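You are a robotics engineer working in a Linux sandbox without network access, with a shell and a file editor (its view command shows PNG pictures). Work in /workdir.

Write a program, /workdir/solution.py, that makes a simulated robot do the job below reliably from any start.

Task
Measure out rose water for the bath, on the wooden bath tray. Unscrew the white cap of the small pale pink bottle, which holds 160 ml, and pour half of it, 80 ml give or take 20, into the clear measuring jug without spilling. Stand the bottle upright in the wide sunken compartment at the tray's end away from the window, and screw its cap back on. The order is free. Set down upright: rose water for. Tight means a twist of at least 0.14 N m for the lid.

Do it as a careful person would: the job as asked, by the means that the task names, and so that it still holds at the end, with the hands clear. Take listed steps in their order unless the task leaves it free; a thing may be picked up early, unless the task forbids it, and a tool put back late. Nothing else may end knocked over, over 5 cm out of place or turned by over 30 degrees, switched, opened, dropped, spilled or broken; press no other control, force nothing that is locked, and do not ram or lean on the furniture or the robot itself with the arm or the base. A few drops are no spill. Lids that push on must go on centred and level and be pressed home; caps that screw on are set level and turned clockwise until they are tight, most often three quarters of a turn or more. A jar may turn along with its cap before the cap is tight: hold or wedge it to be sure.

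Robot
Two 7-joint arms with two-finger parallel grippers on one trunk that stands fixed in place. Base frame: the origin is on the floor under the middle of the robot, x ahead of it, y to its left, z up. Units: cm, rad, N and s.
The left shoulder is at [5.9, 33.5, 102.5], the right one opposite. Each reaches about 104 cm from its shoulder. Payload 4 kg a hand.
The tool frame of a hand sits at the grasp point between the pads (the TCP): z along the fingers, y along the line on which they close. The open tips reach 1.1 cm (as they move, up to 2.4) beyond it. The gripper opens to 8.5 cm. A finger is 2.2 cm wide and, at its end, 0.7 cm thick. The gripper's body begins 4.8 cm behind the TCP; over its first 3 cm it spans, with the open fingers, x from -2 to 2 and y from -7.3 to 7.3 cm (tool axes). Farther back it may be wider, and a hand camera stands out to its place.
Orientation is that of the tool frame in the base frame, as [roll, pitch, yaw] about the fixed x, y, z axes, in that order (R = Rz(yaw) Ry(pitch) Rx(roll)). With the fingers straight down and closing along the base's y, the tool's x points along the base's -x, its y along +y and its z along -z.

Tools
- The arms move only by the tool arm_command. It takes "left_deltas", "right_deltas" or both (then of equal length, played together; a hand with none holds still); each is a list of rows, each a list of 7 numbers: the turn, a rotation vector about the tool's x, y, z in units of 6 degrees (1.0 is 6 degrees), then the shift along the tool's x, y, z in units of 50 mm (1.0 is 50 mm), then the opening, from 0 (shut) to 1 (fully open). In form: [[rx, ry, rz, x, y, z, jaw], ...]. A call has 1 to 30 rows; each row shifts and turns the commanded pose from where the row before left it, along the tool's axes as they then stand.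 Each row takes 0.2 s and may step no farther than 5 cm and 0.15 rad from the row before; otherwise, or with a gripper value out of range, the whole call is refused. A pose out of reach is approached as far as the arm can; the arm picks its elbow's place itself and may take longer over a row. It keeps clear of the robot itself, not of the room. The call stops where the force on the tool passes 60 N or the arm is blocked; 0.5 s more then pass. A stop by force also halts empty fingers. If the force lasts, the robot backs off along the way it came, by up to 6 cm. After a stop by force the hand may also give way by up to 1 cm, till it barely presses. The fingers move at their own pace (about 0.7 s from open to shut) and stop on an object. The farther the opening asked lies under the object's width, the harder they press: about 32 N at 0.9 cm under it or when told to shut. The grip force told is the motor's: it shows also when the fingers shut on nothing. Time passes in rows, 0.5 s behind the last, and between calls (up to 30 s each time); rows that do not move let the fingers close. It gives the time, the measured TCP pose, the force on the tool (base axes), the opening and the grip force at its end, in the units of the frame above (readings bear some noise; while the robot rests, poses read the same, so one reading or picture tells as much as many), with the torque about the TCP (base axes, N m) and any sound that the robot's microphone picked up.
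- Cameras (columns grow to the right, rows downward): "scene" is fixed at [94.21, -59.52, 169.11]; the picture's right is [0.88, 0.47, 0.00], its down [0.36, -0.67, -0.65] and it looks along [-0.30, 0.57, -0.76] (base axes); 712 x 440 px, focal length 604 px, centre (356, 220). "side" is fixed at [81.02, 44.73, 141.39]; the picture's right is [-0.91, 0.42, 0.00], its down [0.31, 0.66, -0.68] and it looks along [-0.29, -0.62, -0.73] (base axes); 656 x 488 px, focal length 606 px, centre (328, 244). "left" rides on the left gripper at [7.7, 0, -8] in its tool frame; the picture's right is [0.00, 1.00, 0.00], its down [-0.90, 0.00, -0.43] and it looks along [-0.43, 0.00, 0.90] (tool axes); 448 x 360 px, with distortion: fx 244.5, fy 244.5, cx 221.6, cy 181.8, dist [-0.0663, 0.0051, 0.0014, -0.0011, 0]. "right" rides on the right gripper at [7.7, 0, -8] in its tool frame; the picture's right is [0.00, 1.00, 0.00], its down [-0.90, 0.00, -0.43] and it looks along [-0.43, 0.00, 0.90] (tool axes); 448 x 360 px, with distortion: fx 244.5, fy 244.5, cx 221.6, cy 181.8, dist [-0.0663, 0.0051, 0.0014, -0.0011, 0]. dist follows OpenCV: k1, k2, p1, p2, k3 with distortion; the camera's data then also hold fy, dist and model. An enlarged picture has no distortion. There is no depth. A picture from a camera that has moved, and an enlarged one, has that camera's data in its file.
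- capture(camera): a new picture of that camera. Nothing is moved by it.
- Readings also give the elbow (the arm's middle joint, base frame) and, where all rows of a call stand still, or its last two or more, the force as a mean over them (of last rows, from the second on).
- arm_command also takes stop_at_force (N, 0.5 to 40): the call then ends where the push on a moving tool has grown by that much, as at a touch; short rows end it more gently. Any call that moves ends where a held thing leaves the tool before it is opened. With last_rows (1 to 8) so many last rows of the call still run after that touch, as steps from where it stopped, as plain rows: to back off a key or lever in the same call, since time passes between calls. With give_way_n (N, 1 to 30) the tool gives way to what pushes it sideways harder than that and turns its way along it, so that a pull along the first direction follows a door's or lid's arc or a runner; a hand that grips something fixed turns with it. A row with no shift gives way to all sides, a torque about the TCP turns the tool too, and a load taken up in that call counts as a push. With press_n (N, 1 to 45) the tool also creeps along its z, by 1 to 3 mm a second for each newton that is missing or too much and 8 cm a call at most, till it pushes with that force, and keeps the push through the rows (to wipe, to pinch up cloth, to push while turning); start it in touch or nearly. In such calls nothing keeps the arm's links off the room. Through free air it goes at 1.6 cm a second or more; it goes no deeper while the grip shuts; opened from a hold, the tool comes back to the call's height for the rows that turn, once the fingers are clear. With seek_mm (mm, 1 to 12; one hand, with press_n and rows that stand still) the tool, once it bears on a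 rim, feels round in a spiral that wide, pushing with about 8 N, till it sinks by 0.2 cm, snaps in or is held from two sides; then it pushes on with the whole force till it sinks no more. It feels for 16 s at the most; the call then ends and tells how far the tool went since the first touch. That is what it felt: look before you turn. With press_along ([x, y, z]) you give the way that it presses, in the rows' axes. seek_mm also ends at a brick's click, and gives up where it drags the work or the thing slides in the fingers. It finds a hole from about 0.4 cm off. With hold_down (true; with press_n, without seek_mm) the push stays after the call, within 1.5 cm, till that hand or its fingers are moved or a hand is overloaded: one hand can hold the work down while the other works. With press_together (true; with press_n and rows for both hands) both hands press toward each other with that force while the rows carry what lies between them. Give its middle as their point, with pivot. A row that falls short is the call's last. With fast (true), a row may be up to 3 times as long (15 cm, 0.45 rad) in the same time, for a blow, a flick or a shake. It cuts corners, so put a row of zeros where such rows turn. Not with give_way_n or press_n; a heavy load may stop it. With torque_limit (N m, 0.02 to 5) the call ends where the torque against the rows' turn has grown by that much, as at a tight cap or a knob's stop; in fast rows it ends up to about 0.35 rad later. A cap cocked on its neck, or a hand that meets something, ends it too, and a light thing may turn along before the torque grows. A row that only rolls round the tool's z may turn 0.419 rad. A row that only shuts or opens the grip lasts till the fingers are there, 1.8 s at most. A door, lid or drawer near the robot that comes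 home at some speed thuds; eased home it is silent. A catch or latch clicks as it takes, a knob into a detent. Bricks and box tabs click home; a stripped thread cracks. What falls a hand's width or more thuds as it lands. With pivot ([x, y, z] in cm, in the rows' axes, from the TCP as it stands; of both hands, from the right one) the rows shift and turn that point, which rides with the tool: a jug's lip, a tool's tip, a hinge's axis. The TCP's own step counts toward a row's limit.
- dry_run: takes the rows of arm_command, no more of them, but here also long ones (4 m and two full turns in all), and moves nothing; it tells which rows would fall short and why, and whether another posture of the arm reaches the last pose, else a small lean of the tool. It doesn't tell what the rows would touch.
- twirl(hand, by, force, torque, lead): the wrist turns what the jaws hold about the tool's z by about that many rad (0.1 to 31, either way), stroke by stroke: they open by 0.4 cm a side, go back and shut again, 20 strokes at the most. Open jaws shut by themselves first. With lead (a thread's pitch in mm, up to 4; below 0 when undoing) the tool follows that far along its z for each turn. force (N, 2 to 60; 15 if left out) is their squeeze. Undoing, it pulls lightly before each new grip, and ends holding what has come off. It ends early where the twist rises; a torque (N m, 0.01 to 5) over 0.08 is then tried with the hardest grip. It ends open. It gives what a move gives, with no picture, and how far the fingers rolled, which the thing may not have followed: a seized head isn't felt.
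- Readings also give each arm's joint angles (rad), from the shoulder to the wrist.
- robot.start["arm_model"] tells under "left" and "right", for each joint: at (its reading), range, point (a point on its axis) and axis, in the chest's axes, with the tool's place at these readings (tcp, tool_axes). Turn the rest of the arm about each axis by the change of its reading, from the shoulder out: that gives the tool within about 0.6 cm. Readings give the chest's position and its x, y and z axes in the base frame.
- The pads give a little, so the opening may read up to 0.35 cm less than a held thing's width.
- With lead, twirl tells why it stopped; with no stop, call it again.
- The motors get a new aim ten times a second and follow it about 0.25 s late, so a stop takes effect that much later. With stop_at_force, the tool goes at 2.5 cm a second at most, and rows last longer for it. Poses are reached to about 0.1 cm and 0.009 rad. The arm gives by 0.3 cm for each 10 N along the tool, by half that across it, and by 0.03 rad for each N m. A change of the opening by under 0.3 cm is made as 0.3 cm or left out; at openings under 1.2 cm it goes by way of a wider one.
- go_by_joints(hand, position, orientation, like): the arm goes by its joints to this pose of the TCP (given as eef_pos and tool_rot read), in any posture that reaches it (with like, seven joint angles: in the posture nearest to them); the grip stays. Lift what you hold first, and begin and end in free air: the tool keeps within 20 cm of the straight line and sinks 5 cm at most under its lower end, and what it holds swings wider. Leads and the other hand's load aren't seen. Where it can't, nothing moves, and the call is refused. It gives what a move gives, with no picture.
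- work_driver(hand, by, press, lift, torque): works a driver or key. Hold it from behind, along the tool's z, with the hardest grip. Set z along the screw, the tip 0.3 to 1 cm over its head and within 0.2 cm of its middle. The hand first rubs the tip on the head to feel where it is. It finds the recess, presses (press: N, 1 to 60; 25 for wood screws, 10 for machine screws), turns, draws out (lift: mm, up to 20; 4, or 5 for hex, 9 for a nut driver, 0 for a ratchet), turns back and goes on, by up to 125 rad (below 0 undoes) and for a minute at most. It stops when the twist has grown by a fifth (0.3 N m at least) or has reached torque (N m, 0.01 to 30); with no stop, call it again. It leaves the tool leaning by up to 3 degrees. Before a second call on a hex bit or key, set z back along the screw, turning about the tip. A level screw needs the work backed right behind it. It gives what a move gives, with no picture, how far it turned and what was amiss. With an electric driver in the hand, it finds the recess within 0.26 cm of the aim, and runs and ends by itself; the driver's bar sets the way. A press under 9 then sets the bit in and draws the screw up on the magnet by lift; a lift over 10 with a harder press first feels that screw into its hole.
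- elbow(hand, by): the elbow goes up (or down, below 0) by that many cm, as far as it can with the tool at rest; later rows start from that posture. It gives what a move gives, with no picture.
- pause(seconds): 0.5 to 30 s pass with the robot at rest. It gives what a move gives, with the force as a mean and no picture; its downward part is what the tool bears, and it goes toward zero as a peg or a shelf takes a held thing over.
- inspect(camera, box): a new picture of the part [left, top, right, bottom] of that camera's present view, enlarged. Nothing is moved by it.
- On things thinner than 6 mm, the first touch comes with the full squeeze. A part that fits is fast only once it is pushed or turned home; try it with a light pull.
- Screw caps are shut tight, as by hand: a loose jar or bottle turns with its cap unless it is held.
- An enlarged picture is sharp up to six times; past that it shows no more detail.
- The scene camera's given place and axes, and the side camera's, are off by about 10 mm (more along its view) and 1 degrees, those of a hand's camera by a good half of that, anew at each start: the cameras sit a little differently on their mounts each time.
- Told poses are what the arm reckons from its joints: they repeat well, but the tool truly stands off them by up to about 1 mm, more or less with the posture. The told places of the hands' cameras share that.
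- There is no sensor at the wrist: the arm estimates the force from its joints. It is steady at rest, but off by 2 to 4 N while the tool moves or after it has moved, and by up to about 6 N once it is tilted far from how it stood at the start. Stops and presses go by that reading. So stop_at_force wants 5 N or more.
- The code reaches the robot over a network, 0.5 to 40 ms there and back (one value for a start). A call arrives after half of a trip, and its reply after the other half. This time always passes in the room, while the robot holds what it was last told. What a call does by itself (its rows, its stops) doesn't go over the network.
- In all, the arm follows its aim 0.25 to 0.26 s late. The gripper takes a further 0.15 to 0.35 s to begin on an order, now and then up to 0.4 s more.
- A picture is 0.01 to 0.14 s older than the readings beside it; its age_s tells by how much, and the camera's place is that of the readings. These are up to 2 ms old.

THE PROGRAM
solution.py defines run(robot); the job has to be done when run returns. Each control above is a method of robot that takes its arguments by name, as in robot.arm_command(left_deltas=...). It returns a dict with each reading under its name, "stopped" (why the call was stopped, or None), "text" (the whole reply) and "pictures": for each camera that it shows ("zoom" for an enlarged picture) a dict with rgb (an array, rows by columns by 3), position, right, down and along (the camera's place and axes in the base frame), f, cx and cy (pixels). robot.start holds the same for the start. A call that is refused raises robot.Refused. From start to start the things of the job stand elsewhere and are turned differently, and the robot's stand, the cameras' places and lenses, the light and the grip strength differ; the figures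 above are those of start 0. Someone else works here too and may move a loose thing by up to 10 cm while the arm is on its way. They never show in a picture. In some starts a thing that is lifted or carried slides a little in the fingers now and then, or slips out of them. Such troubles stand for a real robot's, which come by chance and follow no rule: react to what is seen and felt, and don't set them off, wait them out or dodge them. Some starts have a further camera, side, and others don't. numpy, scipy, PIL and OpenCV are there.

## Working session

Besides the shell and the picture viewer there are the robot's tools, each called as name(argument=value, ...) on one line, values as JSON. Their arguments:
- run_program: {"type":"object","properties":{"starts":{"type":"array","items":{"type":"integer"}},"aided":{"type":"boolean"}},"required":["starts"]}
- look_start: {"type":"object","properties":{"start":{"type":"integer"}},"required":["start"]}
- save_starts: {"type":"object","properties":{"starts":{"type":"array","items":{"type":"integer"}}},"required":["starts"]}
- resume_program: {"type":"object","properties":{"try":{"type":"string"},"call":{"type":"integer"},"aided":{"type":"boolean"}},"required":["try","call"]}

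Start 0 reads:
time: 0.0
left_eef_pos: [50.57, 19.9, 102.91]
left_tool_rot: [-3.141, 0.002, -3.14]
left_wrist_force: [0.0, 0.0, 0.0]
left_torque: [0.0, 0.0, 0.0]
left_width: 8.53
left_grasp_force: 0.0
left_joint angles: [-0.14, 0.471, -0.674, 1.408, 0.293, 1.361, 2.601]
left_elbow: [24.39, 36.31, 140.2]
right_eef_pos: [51.63, -17.01, 103.69]
right_tool_rot: [3.14, 0.0, 3.14]
right_wrist_force: [0.0, 0.0, 0.0]
right_torque: [0.0, 0.0, 0.0]
right_width: 8.53
right_grasp_force: 0.1
right_joint angles: [-0.117, 0.539, -0.78, 1.318, 0.374, 1.429, 2.499]
right_elbow: [27.0, -36.2, 138.8]
chest position: [0.0, -0.0, 102.47]
chest axes: [[1.0, -0.0002, 0.0], [0.0002, 1.0, 0.0], [0.0, 0.0, 1.0]]
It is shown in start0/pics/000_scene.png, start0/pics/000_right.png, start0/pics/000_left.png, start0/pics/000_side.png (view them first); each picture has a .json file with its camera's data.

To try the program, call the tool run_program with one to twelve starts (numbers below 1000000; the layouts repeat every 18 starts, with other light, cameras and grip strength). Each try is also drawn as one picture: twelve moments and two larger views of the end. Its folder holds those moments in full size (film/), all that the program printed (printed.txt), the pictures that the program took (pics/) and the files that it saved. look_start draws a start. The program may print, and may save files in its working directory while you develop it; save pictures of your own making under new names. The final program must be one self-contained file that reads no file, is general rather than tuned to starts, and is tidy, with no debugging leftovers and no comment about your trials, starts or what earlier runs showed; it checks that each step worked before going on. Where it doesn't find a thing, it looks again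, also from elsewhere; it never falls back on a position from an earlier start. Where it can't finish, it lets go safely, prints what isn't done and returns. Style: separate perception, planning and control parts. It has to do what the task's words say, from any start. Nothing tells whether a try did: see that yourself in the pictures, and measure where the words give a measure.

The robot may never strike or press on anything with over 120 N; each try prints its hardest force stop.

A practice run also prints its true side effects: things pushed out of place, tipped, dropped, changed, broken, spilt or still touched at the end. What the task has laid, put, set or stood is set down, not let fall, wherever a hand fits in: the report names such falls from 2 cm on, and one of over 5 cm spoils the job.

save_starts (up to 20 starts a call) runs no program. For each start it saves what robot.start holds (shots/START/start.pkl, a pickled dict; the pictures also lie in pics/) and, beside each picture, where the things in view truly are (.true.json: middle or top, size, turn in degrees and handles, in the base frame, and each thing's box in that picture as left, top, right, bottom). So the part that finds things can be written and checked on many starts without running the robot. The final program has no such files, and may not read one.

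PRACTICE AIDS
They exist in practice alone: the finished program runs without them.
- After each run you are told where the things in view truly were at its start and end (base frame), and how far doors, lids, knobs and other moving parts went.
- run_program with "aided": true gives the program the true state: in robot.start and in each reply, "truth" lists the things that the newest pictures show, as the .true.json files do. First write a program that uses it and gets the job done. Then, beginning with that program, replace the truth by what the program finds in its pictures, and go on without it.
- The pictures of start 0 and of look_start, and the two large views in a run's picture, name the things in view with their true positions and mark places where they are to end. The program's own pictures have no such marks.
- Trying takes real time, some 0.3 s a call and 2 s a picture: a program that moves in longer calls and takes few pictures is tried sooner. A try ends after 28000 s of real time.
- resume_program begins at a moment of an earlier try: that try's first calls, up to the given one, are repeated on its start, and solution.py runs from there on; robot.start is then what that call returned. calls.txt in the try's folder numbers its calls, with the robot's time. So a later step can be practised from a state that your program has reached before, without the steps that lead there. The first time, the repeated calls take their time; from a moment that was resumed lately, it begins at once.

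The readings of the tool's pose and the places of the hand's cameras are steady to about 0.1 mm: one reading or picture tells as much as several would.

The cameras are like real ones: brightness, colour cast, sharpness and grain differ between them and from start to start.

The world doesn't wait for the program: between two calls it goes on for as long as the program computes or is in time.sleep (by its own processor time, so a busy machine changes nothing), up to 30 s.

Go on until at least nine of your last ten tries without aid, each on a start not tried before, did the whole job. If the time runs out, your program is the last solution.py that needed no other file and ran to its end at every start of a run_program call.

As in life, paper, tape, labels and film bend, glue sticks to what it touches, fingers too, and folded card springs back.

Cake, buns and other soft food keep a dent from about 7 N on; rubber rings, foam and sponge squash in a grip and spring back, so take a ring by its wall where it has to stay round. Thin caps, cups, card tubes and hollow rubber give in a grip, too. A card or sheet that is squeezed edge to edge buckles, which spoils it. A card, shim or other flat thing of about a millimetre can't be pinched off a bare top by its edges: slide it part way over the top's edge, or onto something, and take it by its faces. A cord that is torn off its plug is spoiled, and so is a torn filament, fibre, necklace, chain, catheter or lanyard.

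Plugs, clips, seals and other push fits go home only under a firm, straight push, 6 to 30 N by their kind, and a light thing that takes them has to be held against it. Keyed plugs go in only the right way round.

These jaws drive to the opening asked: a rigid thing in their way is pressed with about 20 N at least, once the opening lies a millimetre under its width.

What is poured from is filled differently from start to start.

```bash
cd /workdir; ls -laR . | head -60; cat start0/pics/*.json; nproc; python3 -c "import cv2, scipy, numpy; print(cv2.__version__, scipy.__version__, numpy.__version__)"
```

```text
.:
total 16
drwxr-xr-x  4 agent agent 4096 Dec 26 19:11 .
drwxr-xr-x 22 root  root  4096 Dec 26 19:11 ..
drwxr-xr-x  2 agent agent 4096 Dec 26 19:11 pics
drwxr-xr-x  3 agent agent 4096 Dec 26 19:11 start0

./pics:
total 8
drwxr-xr-x 2 agent agent 4096 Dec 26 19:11 .
drwxr-xr-x 4 agent agent 4096 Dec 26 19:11 ..

./start0:
total 12
drwxr-xr-x 3 agent agent 4096 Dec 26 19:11 .
drwxr-xr-x 4 agent agent 4096 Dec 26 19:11 ..
drwxr-xr-x 2 agent agent 4096 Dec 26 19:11 pics

./start0/pics:
total 1264
drwxr-xr-x 2 agent agent   4096 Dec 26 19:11 .
drwxr-xr-x 3 agent agent   4096 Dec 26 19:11 ..
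-rw-r--r-- 1 agent agent    272 Jan  1  1970 000_left.json
-rw-r--r-- 1 agent agent 192761 Jan  1  1970 000_left.png
-rw-r--r-- 1 agent agent    273 Jan  1  1970 000_right.json
-rw-r--r-- 1 agent agent 189183 Jan  1  1970 000_right.png
-rw-r--r-- 1 agent agent    195 Jan  1  1970 000_scene.json
-rw-r--r-- 1 agent agent 454893 Jan  1  1970 000_scene.png
-rw-r--r-- 1 agent agent    194 Jan  1  1970 000_side.json
-rw-r--r-- 1 agent agent 420858 Jan  1  1970 000_side.png
{"position": [42.9, 19.9, 110.91], "right": [0.0003, 1.0, -0.0005], "down": [0.9028, -0.0001, 0.4302], "along": [0.4302, -0.0006, -0.9028], "f": 244.5, "cx": 221.6, "cy": 181.8, "fy": 244.5, "dist": [-0.0663, 0.0051, 0.0014, -0.0011, 0], "model": "radial", "age_s": 0.035}{"position": [43.94, -17.02, 111.64], "right": [0.0024, 1.0, 0.001], "down": [0.9028, -0.0025, 0.4299], "along": [0.4299, -0.0002, -0.9028], "f": 244.5, "cx": 221.6, "cy": 181.8, "fy": 244.5, "dist": [-0.0663, 0.0051, 0.0014, -0.0011, 0], "model": "radial", "age_s": 0.028}{"position": [94.21, -59.52, 169.11], "right": [0.8848, 0.466, 0.0], "down": [0.3555, -0.6749, -0.6467], "along": [-0.3014, 0.5722, -0.7628], "f": 604.4, "cx": 356.0, "cy": 220.0, "age_s": 0.016}{"position": [81.02, 44.73, 141.39], "right": [-0.9059, 0.4234, 0.0], "down": [0.31, 0.6632, -0.6812], "along": [-0.2884, -0.6171, -0.7321], "f": 605.5, "cx": 328.0, "cy": 244.0, "age_s": 0.049}2
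4.12.0 1.16.1 2.3.5
```

View /workdir/start0/pics/000_scene.png

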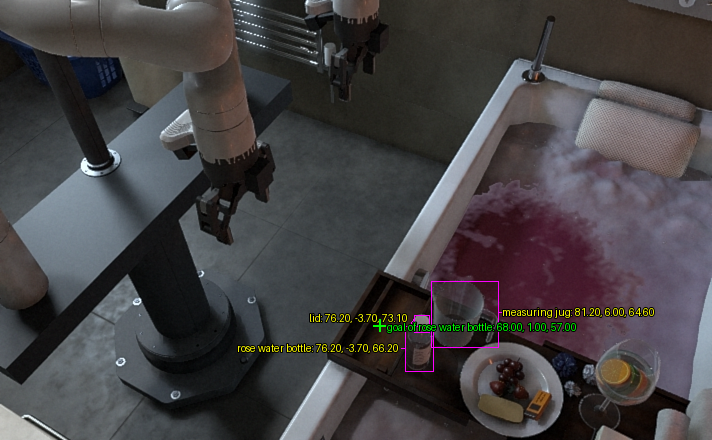

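View /workdir/start0/pics/000_side.png

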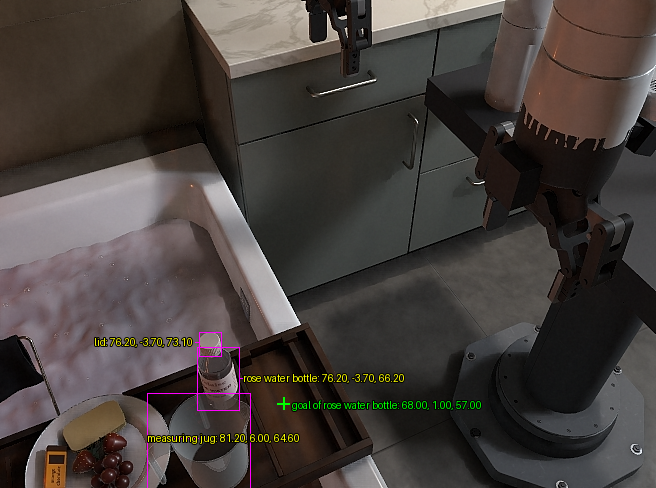

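View /workdir/start0/pics/000_left.png

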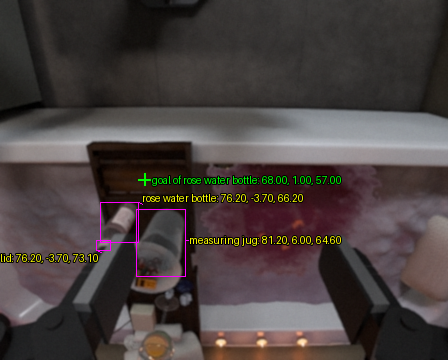

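View /workdir/start0/pics/000_right.png

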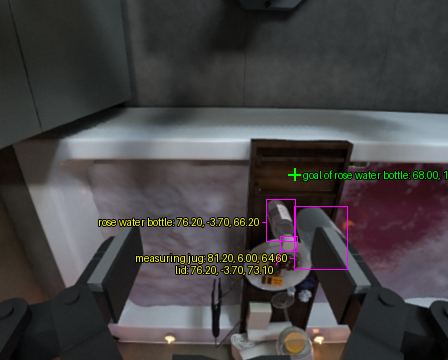

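save_starts(starts=[0,1,2,3,4,5,6,7,8,9,10,11,12,13,14,15,16,17])

```text
shots/0: start.pkl, pics/000_scene.true.json, pics/000_right.true.json, pics/000_left.true.json, pics/000_side.true.json
shots/1: start.pkl, pics/000_scene.true.json, pics/000_right.true.json, pics/000_left.true.json, pics/000_side.true.json
shots/2: start.pkl, pics/000_scene.true.json, pics/000_right.true.json, pics/000_left.true.json, pics/000_side.true.json
shots/3: start.pkl, pics/000_scene.true.json, pics/000_right.true.json, pics/000_left.true.json, pics/000_side.true.json
shots/4: start.pkl, pics/000_scene.true.json, pics/000_right.true.json, pics/000_left.true.json, pics/000_side.true.json
shots/5: start.pkl, pics/000_scene.true.json, pics/000_right.true.json, pics/000_left.true.json, pics/000_side.true.json
shots/6: start.pkl, pics/000_scene.true.json, pics/000_right.true.json, pics/000_left.true.json, pics/000_side.true.json
shots/7: start.pkl, pics/000_scene.true.json, pics/000_right.true.json, pics/000_left.true.json, pics/000_side.true.json
shots/8: start.pkl, pics/000_scene.true.json, pics/000_right.true.json, pics/000_left.true.json, pics/000_side.true.json
shots/9: start.pkl, pics/000_scene.true.json, pics/000_right.true.json, pics/000_left.true.json, pics/000_side.true.json
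shots/10: start.pkl, pics/000_scene.true.json, pics/000_right.true.json, pics/000_left.true.json, pics/000_side.true.json
shots/11: start.pkl, pics/000_scene.true.json, pics/000_right.true.json, pics/000_left.true.json, pics/000_side.true.json
shots/12: start.pkl, pics/000_scene.true.json, pics/000_right.true.json, pics/000_left.true.json, pics/000_side.true.json
shots/13: start.pkl, pics/000_scene.true.json, pics/000_right.true.json, pics/000_left.true.json, pics/000_side.true.json
shots/14: start.pkl, pics/000_scene.true.json, pics/000_right.true.json, pics/000_left.true.json, pics/000_side.true.json
shots/15: start.pkl, pics/000_scene.true.json, pics/000_right.true.json, pics/000_left.true.json, pics/000_side.true.json
shots/16: start.pkl, pics/000_scene.true.json, pics/000_right.true.json, pics/000_left.true.json, pics/000_side.true.json
shots/17: start.pkl, pics/000_scene.true.json, pics/000_right.true.json, pics/000_left.true.json, pics/000_side.true.json
```

```bash
cd /workdir; ls shots/0 shots/0/pics; cat shots/0/pics/000_scene.true.json; echo; cat shots/0/pics/000_left.true.json; python3 -c "
import pickle
d=pickle.load(open('shots/0/start.pkl','rb'))
for k,v in d.items():
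    if k=='pictures':
        for c,p in v.items(): print(c,{a:(b.shape if hasattr(b,'shape') else b) for a,b in p.items()})
    else: print(k,repr(v))
"
```

```text
shots/0:
pics
start.pkl

shots/0/pics:
000_left.json
000_left.png
000_left.true.json
000_right.json
000_right.png
000_right.true.json
000_scene.json
000_scene.png
000_scene.true.json
000_side.json
000_side.png
000_side.true.json
{"time_s": 0.0, "things": [{"name": "rose water bottle", "centre": [76.2, -3.7, 66.2], "size": [4.8, 4.8, 14.8], "yaw": 140.0, "tilt": 0, "foot_top_z": [58.8, 73.6], "box": [405, 326, 433, 371]}, {"name": "measuring jug", "centre": [81.2, 6.0, 64.6], "size": [13.9, 9.6, 11.6], "yaw": 0.0, "tilt": 0, "foot_top_z": [58.8, 70.4], "handles": [[87.6, 6.0, 65.1]], "box": [431, 281, 498, 347]}, {"name": "bath tray's end compartment", "top": [68.0, 1.0, 57.0], "size": [17.0, 7.2], "yaw": -90.0}, {"name": "lid", "centre": [76.2, -3.7, 73.1], "size": [2.8, 2.8, 1.6], "yaw": 140.0, "tilt": 0, "foot_top_z": [72.3, 73.9], "box": [414, 315, 429, 332]}]}
{"time_s": 0.0, "things": [{"name": "rose water bottle", "centre": [76.2, -3.7, 66.2], "size": [4.8, 4.8, 14.8], "yaw": 140.0, "tilt": 0, "foot_top_z": [58.8, 73.6], "box": [100, 202, 138, 242]}, {"name": "measuring jug", "centre": [81.2, 6.0, 64.6], "size": [13.9, 9.6, 11.6], "yaw": 0.0, "tilt": 0, "foot_top_z": [58.8, 70.4], "handles": [[87.6, 6.0, 65.1]], "box": [136, 209, 185, 276]}, {"name": "bath tray's end compartment", "top": [68.0, 1.0, 57.0], "size": [17.0, 7.2], "yaw": -90.0}, {"name": "lid", "centre": [76.2, -3.7, 73.1], "size": [2.8, 2.8, 1.6], "yaw": 140.0, "tilt": 0, "foot_top_z": [72.3, 73.9], "box": [96, 240, 110, 250]}]}stopped None
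text 'time: 0.0\nleft_eef_pos: [50.57, 19.9, 102.91]\nleft_tool_rot: [-3.141, 0.002, -3.14]\nleft_wrist_force: [0.0, 0.0, 0.0]\nleft_torque: [0.0, 0.0, 0.0]\nleft_width: 8.53\nleft_grasp_force: 0.0\nleft_joint angles: [-0.14, 0.471, -0.674, 1.408, 0.293, 1.361, 2.601]\nleft_elbow: [24.39, 36.31, 140.2]\nright_eef_pos: [51.63, -17.01, 103.69]\nright_tool_rot: [3.14, 0.0, 3.14]\nright_wrist_force: [0.0, 0.0, 0.0]\nright_torque: [0.0, 0.0, 0.0]\nright_width: 8.53\nright_grasp_force: 0.1\nright_joint angles: [-0.117, 0.539, -0.78, 1.318, 0.374, 1.429, 2.499]\nright_elbow: [27.0, -36.2, 138.8]\nchest position: [0.0, -0.0, 102.47]\nchest axes: [[1.0, -0.0002, 0.0], [0.0002, 1.0, 0.0], [0.0, 0.0, 1.0]]'
time 0.0
left_eef_pos [50.57, 19.9, 102.91]
left_tool_rot [-3.141, 0.002, -3.14]
left_wrist_force [0.0, 0.0, 0.0]
left_torque [0.0, 0.0, 0.0]
left_width 8.53
left_grasp_force 0.0
left_joint angles [-0.14, 0.471, -0.674, 1.408, 0.293, 1.361, 2.601]
left_elbow [24.39, 36.31, 140.2]
right_eef_pos [51.63, -17.01, 103.69]
right_tool_rot [3.14, 0.0, 3.14]
right_wrist_force [0.0, 0.0, 0.0]
right_torque [0.0, 0.0, 0.0]
right_width 8.53
right_grasp_force 0.1
right_joint angles [-0.117, 0.539, -0.78, 1.318, 0.374, 1.429, 2.499]
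right_elbow [27.0, -36.2, 138.8]
chest position [0.0, -0.0, 102.47]
chest axes [[1.0, -0.0002, 0.0], [0.0002, 1.0, 0.0], [0.0, 0.0, 1.0]]
scene {'position': (3,), 'right': (3,), 'down': (3,), 'along': (3,), 'f': 604.4, 'cx': 356.0, 'cy': 220.0, 'age_s': 0.016, 'rgb': (440, 712, 3)}
right {'position': (3,), 'right': (3,), 'down': (3,), 'along': (3,), 'f': 244.5, 'cx': 221.6, 'cy': 181.8, 'fy': 244.5, 'dist': (5,), 'model': 'radial', 'age_s': 0.028, 'rgb': (360, 448, 3)}
left {'position': (3,), 'right': (3,), 'down': (3,), 'along': (3,), 'f': 244.5, 'cx': 221.6, 'cy': 181.8, 'fy': 244.5, 'dist': (5,), 'model': 'radial', 'age_s': 0.035, 'rgb': (360, 448, 3)}
side {'position': (3,), 'right': (3,), 'down': (3,), 'along': (3,), 'f': 605.5, 'cx': 328.0, 'cy': 244.0, 'age_s': 0.049, 'rgb': (488, 656, 3)}
arm_model {'left': {'at': [-0.1405, 0.47054, -0.67335, 1.40918, 0.29322, 1.36188, 2.60054], 'range': [[-3.05433, 3.05433], [-2.19911, 2.19911], [-3.05433, 3.05433], [0.03491, 2.53073], [-3.05433, 3.05433], [-2.04204, 2.04204], [-3.05433, 3.05433]], 'point': [[6.0, 33.0, -12.84], [5.92, 33.53, 0.0], [15.28, 35.5, 18.75], [24.44, 36.29, 37.68], [41.66, 25.27, 33.56], [50.54, 19.93, 31.38], [50.55, 19.9, 14.63]], 'axis': [[0.0, 0.0, -1.0], [-0.14, 0.9902, 0.0], [0.4489, 0.0635, 0.8913], [0.4409, 0.8519, -0.2827], [0.8394, -0.5029, -0.2063], [0.514, 0.8578, 0.0002], [0.001, -0.0004, -1.0]], 'slides': [False, False, False, False, False, False, False], 'tcp': [50.56, 19.9, 0.43], 'tool_axes': [[-1.0, -0.0012, -0.001], [-0.0012, 1.0, -0.0004], [0.001, -0.0004, -1.0]]}, 'right': {'at': [-0.11711, 0.54, -0.78069, 1.31842, 0.37367, 1.42977, 2.49896], 'range': [[-3.05433, 3.05433], [-2.19911, 2.19911], [-3.05433, 3.05433], [0.03491, 2.53073], [-3.05433, 3.05433], [-2.04204, 2.04204], [-3.05433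, 3.05433]], 'point': [[6.0, -33.0, -12.84], [5.94, -33.53, 0.0], [16.61, -35.43, 18.04], [27.02, -36.2, 36.32], [43.22, -23.35, 33.64], [51.61, -17.05, 32.17], [51.61, -17.02, 15.42]], 'axis': [[0.0, 0.0, 1.0], [0.1168, 0.9932, 0.0], [-0.5106, 0.0601, -0.8577], [-0.5166, 0.776, 0.3619], [-0.7931, -0.5929, 0.1394], [-0.5987, 0.801, 0.0005], [-0.0006, -0.001, 1.0]], 'slides': [False, False, False, False, False, False, False], 'tcp': [51.62, -17.0, 1.22], 'tool_axes': [[-1.0, 0.0008, -0.0006], [0.0008, 1.0, 0.0011], [0.0006, 0.001, -1.0]]}}
```

```bash
cd /workdir; python3 -c "
import pickle, json, glob
for s in range(18):
    d=pickle.load(open(f'shots/{s}/start.pkl','rb'))
    th={}
    for f in glob.glob(f'shots/{s}/pics/*.true.json'):
        for t in json.load(open(f))['things']: th[t['name']]=t
    print(s, list(d['pictures']), d['left_eef_pos'], d['right_eef_pos'], d['chest position'], d['pictures']['scene']['position'], d['pictures']['scene']['rgb'].shape, d['pictures']['left']['rgb'].shape,d['pictures']['left']['f'])
    for n,t in th.items(): print('    ',n,{k:v for k,v in t.items() if k not in('name','box')})
"
python3 -c "
from PIL import Image
for cam in ['scene','left','right']:
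  for h in range(2):
    ims=[Image.open(f'/workdir/shots/{s}/pics/000_{cam}.png') for s in range(h*9,h*9+9)]
    W=max(i.width for i in ims);H=max(i.height for i in ims)
    m=Image.new('RGB',(W*3,H*3))
    for k,i in enumerate(ims): m.paste(i,((k%3)*W,(k//3)*H))
    m.save(f'/tmp/m_{cam}{h}.png')
"
```

```text
0 ['scene', 'right', 'left', 'side'] [50.57, 19.9, 102.91] [51.63, -17.01, 103.69] [0.0, -0.0, 102.47] [ 94.21 -59.52 169.11] (440, 712, 3) (360, 448, 3) 244.5
     rose water bottle {'centre': [76.2, -3.7, 66.2], 'size': [4.8, 4.8, 14.8], 'yaw': 140.0, 'tilt': 0, 'foot_top_z': [58.8, 73.6]}
     measuring jug {'centre': [81.2, 6.0, 64.6], 'size': [13.9, 9.6, 11.6], 'yaw': 0.0, 'tilt': 0, 'foot_top_z': [58.8, 70.4], 'handles': [[87.6, 6.0, 65.1]]}
     bath tray's end compartment {'top': [68.0, 1.0, 57.0], 'size': [17.0, 7.2], 'yaw': -90.0}
     lid {'centre': [76.2, -3.7, 73.1], 'size': [2.8, 2.8, 1.6], 'yaw': 140.0, 'tilt': 0, 'foot_top_z': [72.3, 73.9]}
1 ['scene', 'right', 'left', 'side'] [49.87, 21.61, 101.06] [58.4, -22.86, 95.2] [-0.0, -0.01, 102.47] [ 41.58  58.24 126.6 ] (440, 712, 3) (360, 448, 3) 244.5
     rose water bottle {'centre': [82.4, -3.0, 66.2], 'size': [4.8, 4.8, 14.8], 'yaw': -166.0, 'tilt': 0, 'foot_top_z': [58.8, 73.6]}
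     measuring jug {'centre': [86.2, 6.0, 64.6], 'size': [13.9, 9.6, 11.6], 'yaw': 0.0, 'tilt': 0, 'foot_top_z': [58.8, 70.4], 'handles': [[92.6, 6.0, 65.1]]}
     bath tray's end compartment {'top': [73.0, 1.0, 57.0], 'size': [17.0, 7.2], 'yaw': -90.0}
     lid {'centre': [82.4, -3.0, 73.1], 'size': [2.8, 2.8, 1.6], 'yaw': -166.0, 'tilt': 0, 'foot_top_z': [72.3, 73.9]}
2 ['scene', 'right', 'left', 'side'] [52.03, 15.77, 95.41] [48.21, -25.16, 103.24] [0.01, 0.01, 102.47] [103.98 -44.59 136.37] (440, 712, 3) (360, 448, 3) 244.5
     rose water bottle {'centre': [77.6, -5.1, 66.2], 'size': [4.8, 4.8, 14.8], 'yaw': -40.0, 'tilt': 0, 'foot_top_z': [58.8, 73.6]}
     measuring jug {'centre': [81.2, 6.0, 64.6], 'size': [13.9, 9.6, 11.6], 'yaw': 0.0, 'tilt': 0, 'foot_top_z': [58.8, 70.4], 'handles': [[87.6, 6.0, 65.1]]}
     bath tray's end compartment {'top': [68.0, 1.0, 57.0], 'size': [17.0, 7.2], 'yaw': -90.0}
     lid {'centre': [77.6, -5.1, 73.1], 'size': [2.8, 2.8, 1.6], 'yaw': -40.0, 'tilt': 0, 'foot_top_z': [72.3, 73.9]}
3 ['scene', 'right', 'left', 'side'] [49.86, 21.74, 96.8] [49.57, -22.26, 103.96] [0.01, -0.01, 102.48] [  8.76 -72.89 148.06] (440, 712, 3) (360, 448, 3) 244.5
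     rose water bottle {'centre': [83.5, -5.3, 66.2], 'size': [4.8, 4.8, 14.8], 'yaw': 2.0, 'tilt': 0, 'foot_top_z': [58.8, 73.6]}
     measuring jug {'centre': [86.2, 6.0, 64.6], 'size': [13.9, 9.6, 11.6], 'yaw': 0.0, 'tilt': 0, 'foot_top_z': [58.8, 70.4], 'handles': [[92.6, 6.0, 65.1]]}
     bath tray's end compartment {'top': [73.0, 1.0, 57.0], 'size': [17.0, 7.2], 'yaw': -90.0}
4 ['scene', 'right', 'left', 'side'] [50.74, 27.71, 97.57] [51.92, -15.97, 102.82] [0.02, -0.01, 102.49] [131.16  72.39 133.97] (440, 712, 3) (360, 448, 3) 244.5
     rose water bottle {'centre': [74.6, 0.2, 66.2], 'size': [4.8, 4.8, 14.8], 'yaw': -70.0, 'tilt': 0, 'foot_top_z': [58.8, 73.6]}
     measuring jug {'centre': [76.2, 11.0, 64.6], 'size': [13.9, 9.6, 11.6], 'yaw': 0.0, 'tilt': 0, 'foot_top_z': [58.8, 70.4], 'handles': [[82.6, 11.0, 65.1]]}
     bath tray's end compartment {'top': [63.0, 6.0, 57.0], 'size': [17.0, 7.2], 'yaw': -90.0}
     lid {'centre': [74.6, 0.2, 73.1], 'size': [2.8, 2.8, 1.6], 'yaw': -70.0, 'tilt': 0, 'foot_top_z': [72.3, 73.9]}
5 ['scene', 'right', 'left', 'side'] [50.73, 19.59, 102.83] [54.51, -20.53, 94.55] [0.01, 0.01, 102.49] [109.22  90.48 138.04] (440, 712, 3) (360, 448, 3) 244.5
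     rose water bottle {'centre': [84.1, -4.4, 66.2], 'size': [4.8, 4.8, 14.8], 'yaw': 107.0, 'tilt': 0, 'foot_top_z': [58.8, 73.6]}
     measuring jug {'centre': [86.2, 6.0, 64.6], 'size': [13.9, 9.6, 11.6], 'yaw': 0.0, 'tilt': 0, 'foot_top_z': [58.8, 70.4], 'handles': [[92.6, 6.0, 65.1]]}
     bath tray's end compartment {'top': [73.0, 1.0, 57.0], 'size': [17.0, 7.2], 'yaw': -90.0}
     lid {'centre': [84.1, -4.4, 73.1], 'size': [2.8, 2.8, 1.6], 'yaw': 107.0, 'tilt': 0, 'foot_top_z': [72.3, 73.9]}
6 ['scene', 'right', 'left', 'side'] [51.97, 15.85, 99.33] [48.68, -24.11, 102.97] [-0.01, 0.01, 102.49] [108.55 -22.38 143.05] (440, 712, 3) (360, 448, 3) 244.5
     rose water bottle {'centre': [76.8, -7.0, 66.2], 'size': [4.8, 4.8, 14.8], 'yaw': 140.0, 'tilt': 0, 'foot_top_z': [58.8, 73.6]}
     measuring jug {'centre': [81.2, 6.0, 64.6], 'size': [13.9, 9.6, 11.6], 'yaw': 0.0, 'tilt': 0, 'foot_top_z': [58.8, 70.4], 'handles': [[87.6, 6.0, 65.1]]}
     bath tray's end compartment {'top': [68.0, 1.0, 57.0], 'size': [17.0, 7.2], 'yaw': -90.0}
     lid {'centre': [76.8, -7.0, 73.1], 'size': [2.8, 2.8, 1.6], 'yaw': 140.0, 'tilt': 0, 'foot_top_z': [72.3, 73.9]}
7 ['scene', 'right', 'left', 'side'] [49.67, 21.92, 98.35] [50.48, -20.03, 101.83] [-0.01, -0.02, 102.49] [103.02  36.55 137.69] (440, 712, 3) (360, 448, 3) 244.5
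     rose water bottle {'centre': [75.6, -5.9, 66.2], 'size': [4.8, 4.8, 14.8], 'yaw': 15.0, 'tilt': 0, 'foot_top_z': [58.8, 73.6]}
     measuring jug {'centre': [81.2, 6.0, 64.6], 'size': [13.9, 9.6, 11.6], 'yaw': 0.0, 'tilt': 0, 'foot_top_z': [58.8, 70.4], 'handles': [[87.6, 6.0, 65.1]]}
     bath tray's end compartment {'top': [68.0, 1.0, 57.0], 'size': [17.0, 7.2], 'yaw': -90.0}
     lid {'centre': [75.6, -5.9, 73.1], 'size': [2.8, 2.8, 1.6], 'yaw': 15.0, 'tilt': 0, 'foot_top_z': [72.3, 73.9]}
8 ['scene', 'right', 'left', 'side'] [51.92, 16.06, 100.1] [54.91, -30.29, 96.33] [0.01, 0.01, 102.48] [ 13.93  68.68 144.39] (440, 712, 3) (360, 448, 3) 244.5
     rose water bottle {'centre': [81.0, -3.7, 66.2], 'size': [4.8, 4.8, 14.8], 'yaw': -6.0, 'tilt': 0, 'foot_top_z': [58.8, 73.6]}
     measuring jug {'centre': [81.2, 6.0, 64.6], 'size': [13.9, 9.6, 11.6], 'yaw': 0.0, 'tilt': 0, 'foot_top_z': [58.8, 70.4], 'handles': [[87.6, 6.0, 65.1]]}
     bath tray's end compartment {'top': [68.0, 1.0, 57.0], 'size': [17.0, 7.2], 'yaw': -90.0}
     lid {'centre': [81.0, -3.7, 73.1], 'size': [2.8, 2.8, 1.6], 'yaw': -6.0, 'tilt': 0, 'foot_top_z': [72.3, 73.9]}
9 ['scene', 'right', 'left', 'side'] [51.82, 16.5, 97.2] [49.74, -21.96, 103.45] [0.01, -0.02, 102.47] [108.69  41.24 135.42] (440, 712, 3) (360, 448, 3) 244.5
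     rose water bottle {'centre': [85.6, -10.2, 66.2], 'size': [4.8, 4.8, 14.8], 'yaw': -80.0, 'tilt': 0, 'foot_top_z': [58.8, 73.6]}
     measuring jug {'centre': [86.2, 1.0, 64.6], 'size': [13.9, 9.6, 11.6], 'yaw': 0.0, 'tilt': 0, 'foot_top_z': [58.8, 70.4], 'handles': [[92.6, 1.0, 65.1]]}
     bath tray's end compartment {'top': [73.0, -4.0, 57.0], 'size': [17.0, 7.2], 'yaw': -90.0}
10 ['scene', 'right', 'left', 'side'] [49.01, 23.49, 98.33] [48.49, -24.5, 100.4] [0.01, 0.0, 102.47] [114.07 -57.35 119.79] (440, 712, 3) (360, 448, 3) 244.5
     rose water bottle {'centre': [85.0, -7.0, 66.2], 'size': [4.8, 4.8, 14.8], 'yaw': 46.0, 'tilt': 0, 'foot_top_z': [58.8, 73.6]}
     measuring jug {'centre': [86.2, 6.0, 64.6], 'size': [13.9, 9.6, 11.6], 'yaw': 0.0, 'tilt': 0, 'foot_top_z': [58.8, 70.4], 'handles': [[92.6, 6.0, 65.1]]}
     bath tray's end compartment {'top': [73.0, 1.0, 57.0], 'size': [17.0, 7.2], 'yaw': -90.0}
11 ['scene', 'right', 'left', 'side'] [58.73, 22.13, 94.07] [55.01, -29.95, 94.37] [0.0, 0.0, 102.49] [ 80.97  38.57 140.42] (440, 712, 3) (360, 448, 3) 244.5
     rose water bottle {'centre': [80.3, -11.3, 66.2], 'size': [4.8, 4.8, 14.8], 'yaw': -16.0, 'tilt': 0, 'foot_top_z': [58.8, 73.6]}
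     measuring jug {'centre': [81.2, 1.0, 64.6], 'size': [13.9, 9.6, 11.6], 'yaw': 0.0, 'tilt': 0, 'foot_top_z': [58.8, 70.4], 'handles': [[87.6, 1.0, 65.1]]}
     bath tray's end compartment {'top': [68.0, -4.0, 57.0], 'size': [17.0, 7.2], 'yaw': -90.0}
     lid {'centre': [80.3, -11.3, 73.1], 'size': [2.8, 2.8, 1.6], 'yaw': -16.0, 'tilt': 0, 'foot_top_z': [72.3, 73.9]}
12 ['scene', 'right', 'left', 'side'] [49.95, 21.39, 101.56] [49.99, -21.41, 97.6] [0.01, -0.0, 102.48] [ 97.98  38.16 139.58] (440, 712, 3) (360, 448, 3) 244.5
     rose water bottle {'centre': [79.5, -10.2, 66.2], 'size': [4.8, 4.8, 14.8], 'yaw': -162.0, 'tilt': 0, 'foot_top_z': [58.8, 73.6]}
     measuring jug {'centre': [81.2, 1.0, 64.6], 'size': [13.9, 9.6, 11.6], 'yaw': 0.0, 'tilt': 0, 'foot_top_z': [58.8, 70.4], 'handles': [[87.6, 1.0, 65.1]]}
     bath tray's end compartment {'top': [68.0, -4.0, 57.0], 'size': [17.0, 7.2], 'yaw': -90.0}
     lid {'centre': [79.5, -10.2, 73.1], 'size': [2.8, 2.8, 1.6], 'yaw': -162.0, 'tilt': 0, 'foot_top_z': [72.3, 73.9]}
13 ['scene', 'right', 'left', 'side'] [49.32, 22.83, 97.57] [50.17, -21.03, 102.72] [0.01, -0.01, 102.48] [ 72.03  61.23 134.31] (440, 712, 3) (360, 448, 3) 244.5
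     rose water bottle {'centre': [80.6, -6.3, 66.2], 'size': [4.8, 4.8, 14.8], 'yaw': -102.0, 'tilt': 1, 'foot_top_z': [58.7, 73.7]}
     measuring jug {'centre': [86.2, 6.0, 64.6], 'size': [13.9, 9.6, 11.6], 'yaw': 0.0, 'tilt': 0, 'foot_top_z': [58.8, 70.4], 'handles': [[92.6, 6.0, 65.1]]}
     bath tray's end compartment {'top': [73.0, 1.0, 57.0], 'size': [17.0, 7.2], 'yaw': -90.0}
     lid {'centre': [80.7, -6.3, 73.2], 'size': [2.8, 2.8, 1.6], 'yaw': -102.0, 'tilt': 1, 'foot_top_z': [72.3, 74.0]}
14 ['scene', 'right', 'left', 'side'] [56.66, 28.19, 93.5] [52.4, -14.28, 95.11] [0.02, -0.01, 102.49] [ 23.06 -71.47 143.62] (440, 712, 3) (360, 448, 3) 244.5
     rose water bottle {'centre': [70.6, 0.0, 66.2], 'size': [4.8, 4.8, 14.8], 'yaw': -52.0, 'tilt': 1, 'foot_top_z': [58.8, 73.6]}
     measuring jug {'centre': [76.2, 11.0, 64.6], 'size': [13.9, 9.6, 11.6], 'yaw': 0.0, 'tilt': 0, 'foot_top_z': [58.8, 70.4], 'handles': [[82.6, 11.0, 65.1]]}
     bath tray's end compartment {'top': [63.0, 6.0, 57.0], 'size': [17.0, 7.2], 'yaw': -90.0}
     lid {'centre': [70.6, 0.0, 73.1], 'size': [2.8, 2.8, 1.6], 'yaw': -52.0, 'tilt': 1, 'foot_top_z': [72.3, 74.0]}
15 ['scene', 'right', 'left', 'side'] [57.44, 25.09, 95.97] [51.0, -18.73, 101.39] [0.01, 0.01, 102.48] [ 38.99 -57.73 119.41] (440, 712, 3) (360, 448, 3) 244.5
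     rose water bottle {'centre': [75.6, -6.6, 66.2], 'size': [4.8, 4.8, 14.8], 'yaw': -64.0, 'tilt': 2, 'foot_top_z': [58.7, 73.7]}
     measuring jug {'centre': [81.2, 6.0, 64.6], 'size': [13.9, 9.6, 11.6], 'yaw': 0.0, 'tilt': 0, 'foot_top_z': [58.8, 70.4], 'handles': [[87.6, 6.0, 65.1]]}
     bath tray's end compartment {'top': [68.0, 1.0, 57.0], 'size': [17.0, 7.2], 'yaw': -90.0}
     lid {'centre': [75.8, -6.6, 73.2], 'size': [2.8, 2.8, 1.6], 'yaw': -64.0, 'tilt': 2, 'foot_top_z': [72.3, 74.0]}
16 ['scene', 'right', 'left', 'side'] [46.9, 27.5, 102.29] [56.79, -26.54, 94.26] [0.01, 0.0, 102.48] [ 13.18  82.79 146.68] (440, 712, 3) (360, 448, 3) 244.5
     rose water bottle {'centre': [72.2, -1.4, 66.2], 'size': [4.8, 4.8, 14.8], 'yaw': 106.0, 'tilt': 0, 'foot_top_z': [58.8, 73.6]}
     measuring jug {'centre': [76.2, 11.0, 64.6], 'size': [13.9, 9.6, 11.6], 'yaw': 0.0, 'tilt': 0, 'foot_top_z': [58.8, 70.4], 'handles': [[82.6, 11.0, 65.1]]}
     bath tray's end compartment {'top': [63.0, 6.0, 57.0], 'size': [17.0, 7.2], 'yaw': -90.0}
     lid {'centre': [72.2, -1.4, 73.1], 'size': [2.8, 2.8, 1.6], 'yaw': 106.0, 'tilt': 0, 'foot_top_z': [72.3, 73.9]}
17 ['scene', 'right', 'left', 'side'] [50.3, 20.35, 104.38] [55.62, -28.93, 94.99] [-0.01, 0.02, 102.49] [ 86.49  80.31 157.21] (440, 712, 3) (360, 448, 3) 244.5
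     rose water bottle {'centre': [76.8, -11.5, 66.2], 'size': [4.8, 4.8, 14.8], 'yaw': 59.0, 'tilt': 0, 'foot_top_z': [58.8, 73.6]}
     measuring jug {'centre': [81.2, 1.0, 64.6], 'size': [13.9, 9.6, 11.6], 'yaw': 0.0, 'tilt': 0, 'foot_top_z': [58.8, 70.4], 'handles': [[87.6, 1.0, 65.1]]}
     bath tray's end compartment {'top': [68.0, -4.0, 57.0], 'size': [17.0, 7.2], 'yaw': -90.0}
     lid {'centre': [76.8, -11.5, 73.1], 'size': [2.8, 2.8, 1.6], 'yaw': 59.0, 'tilt': 0, 'foot_top_z': [72.3, 73.9]}
```

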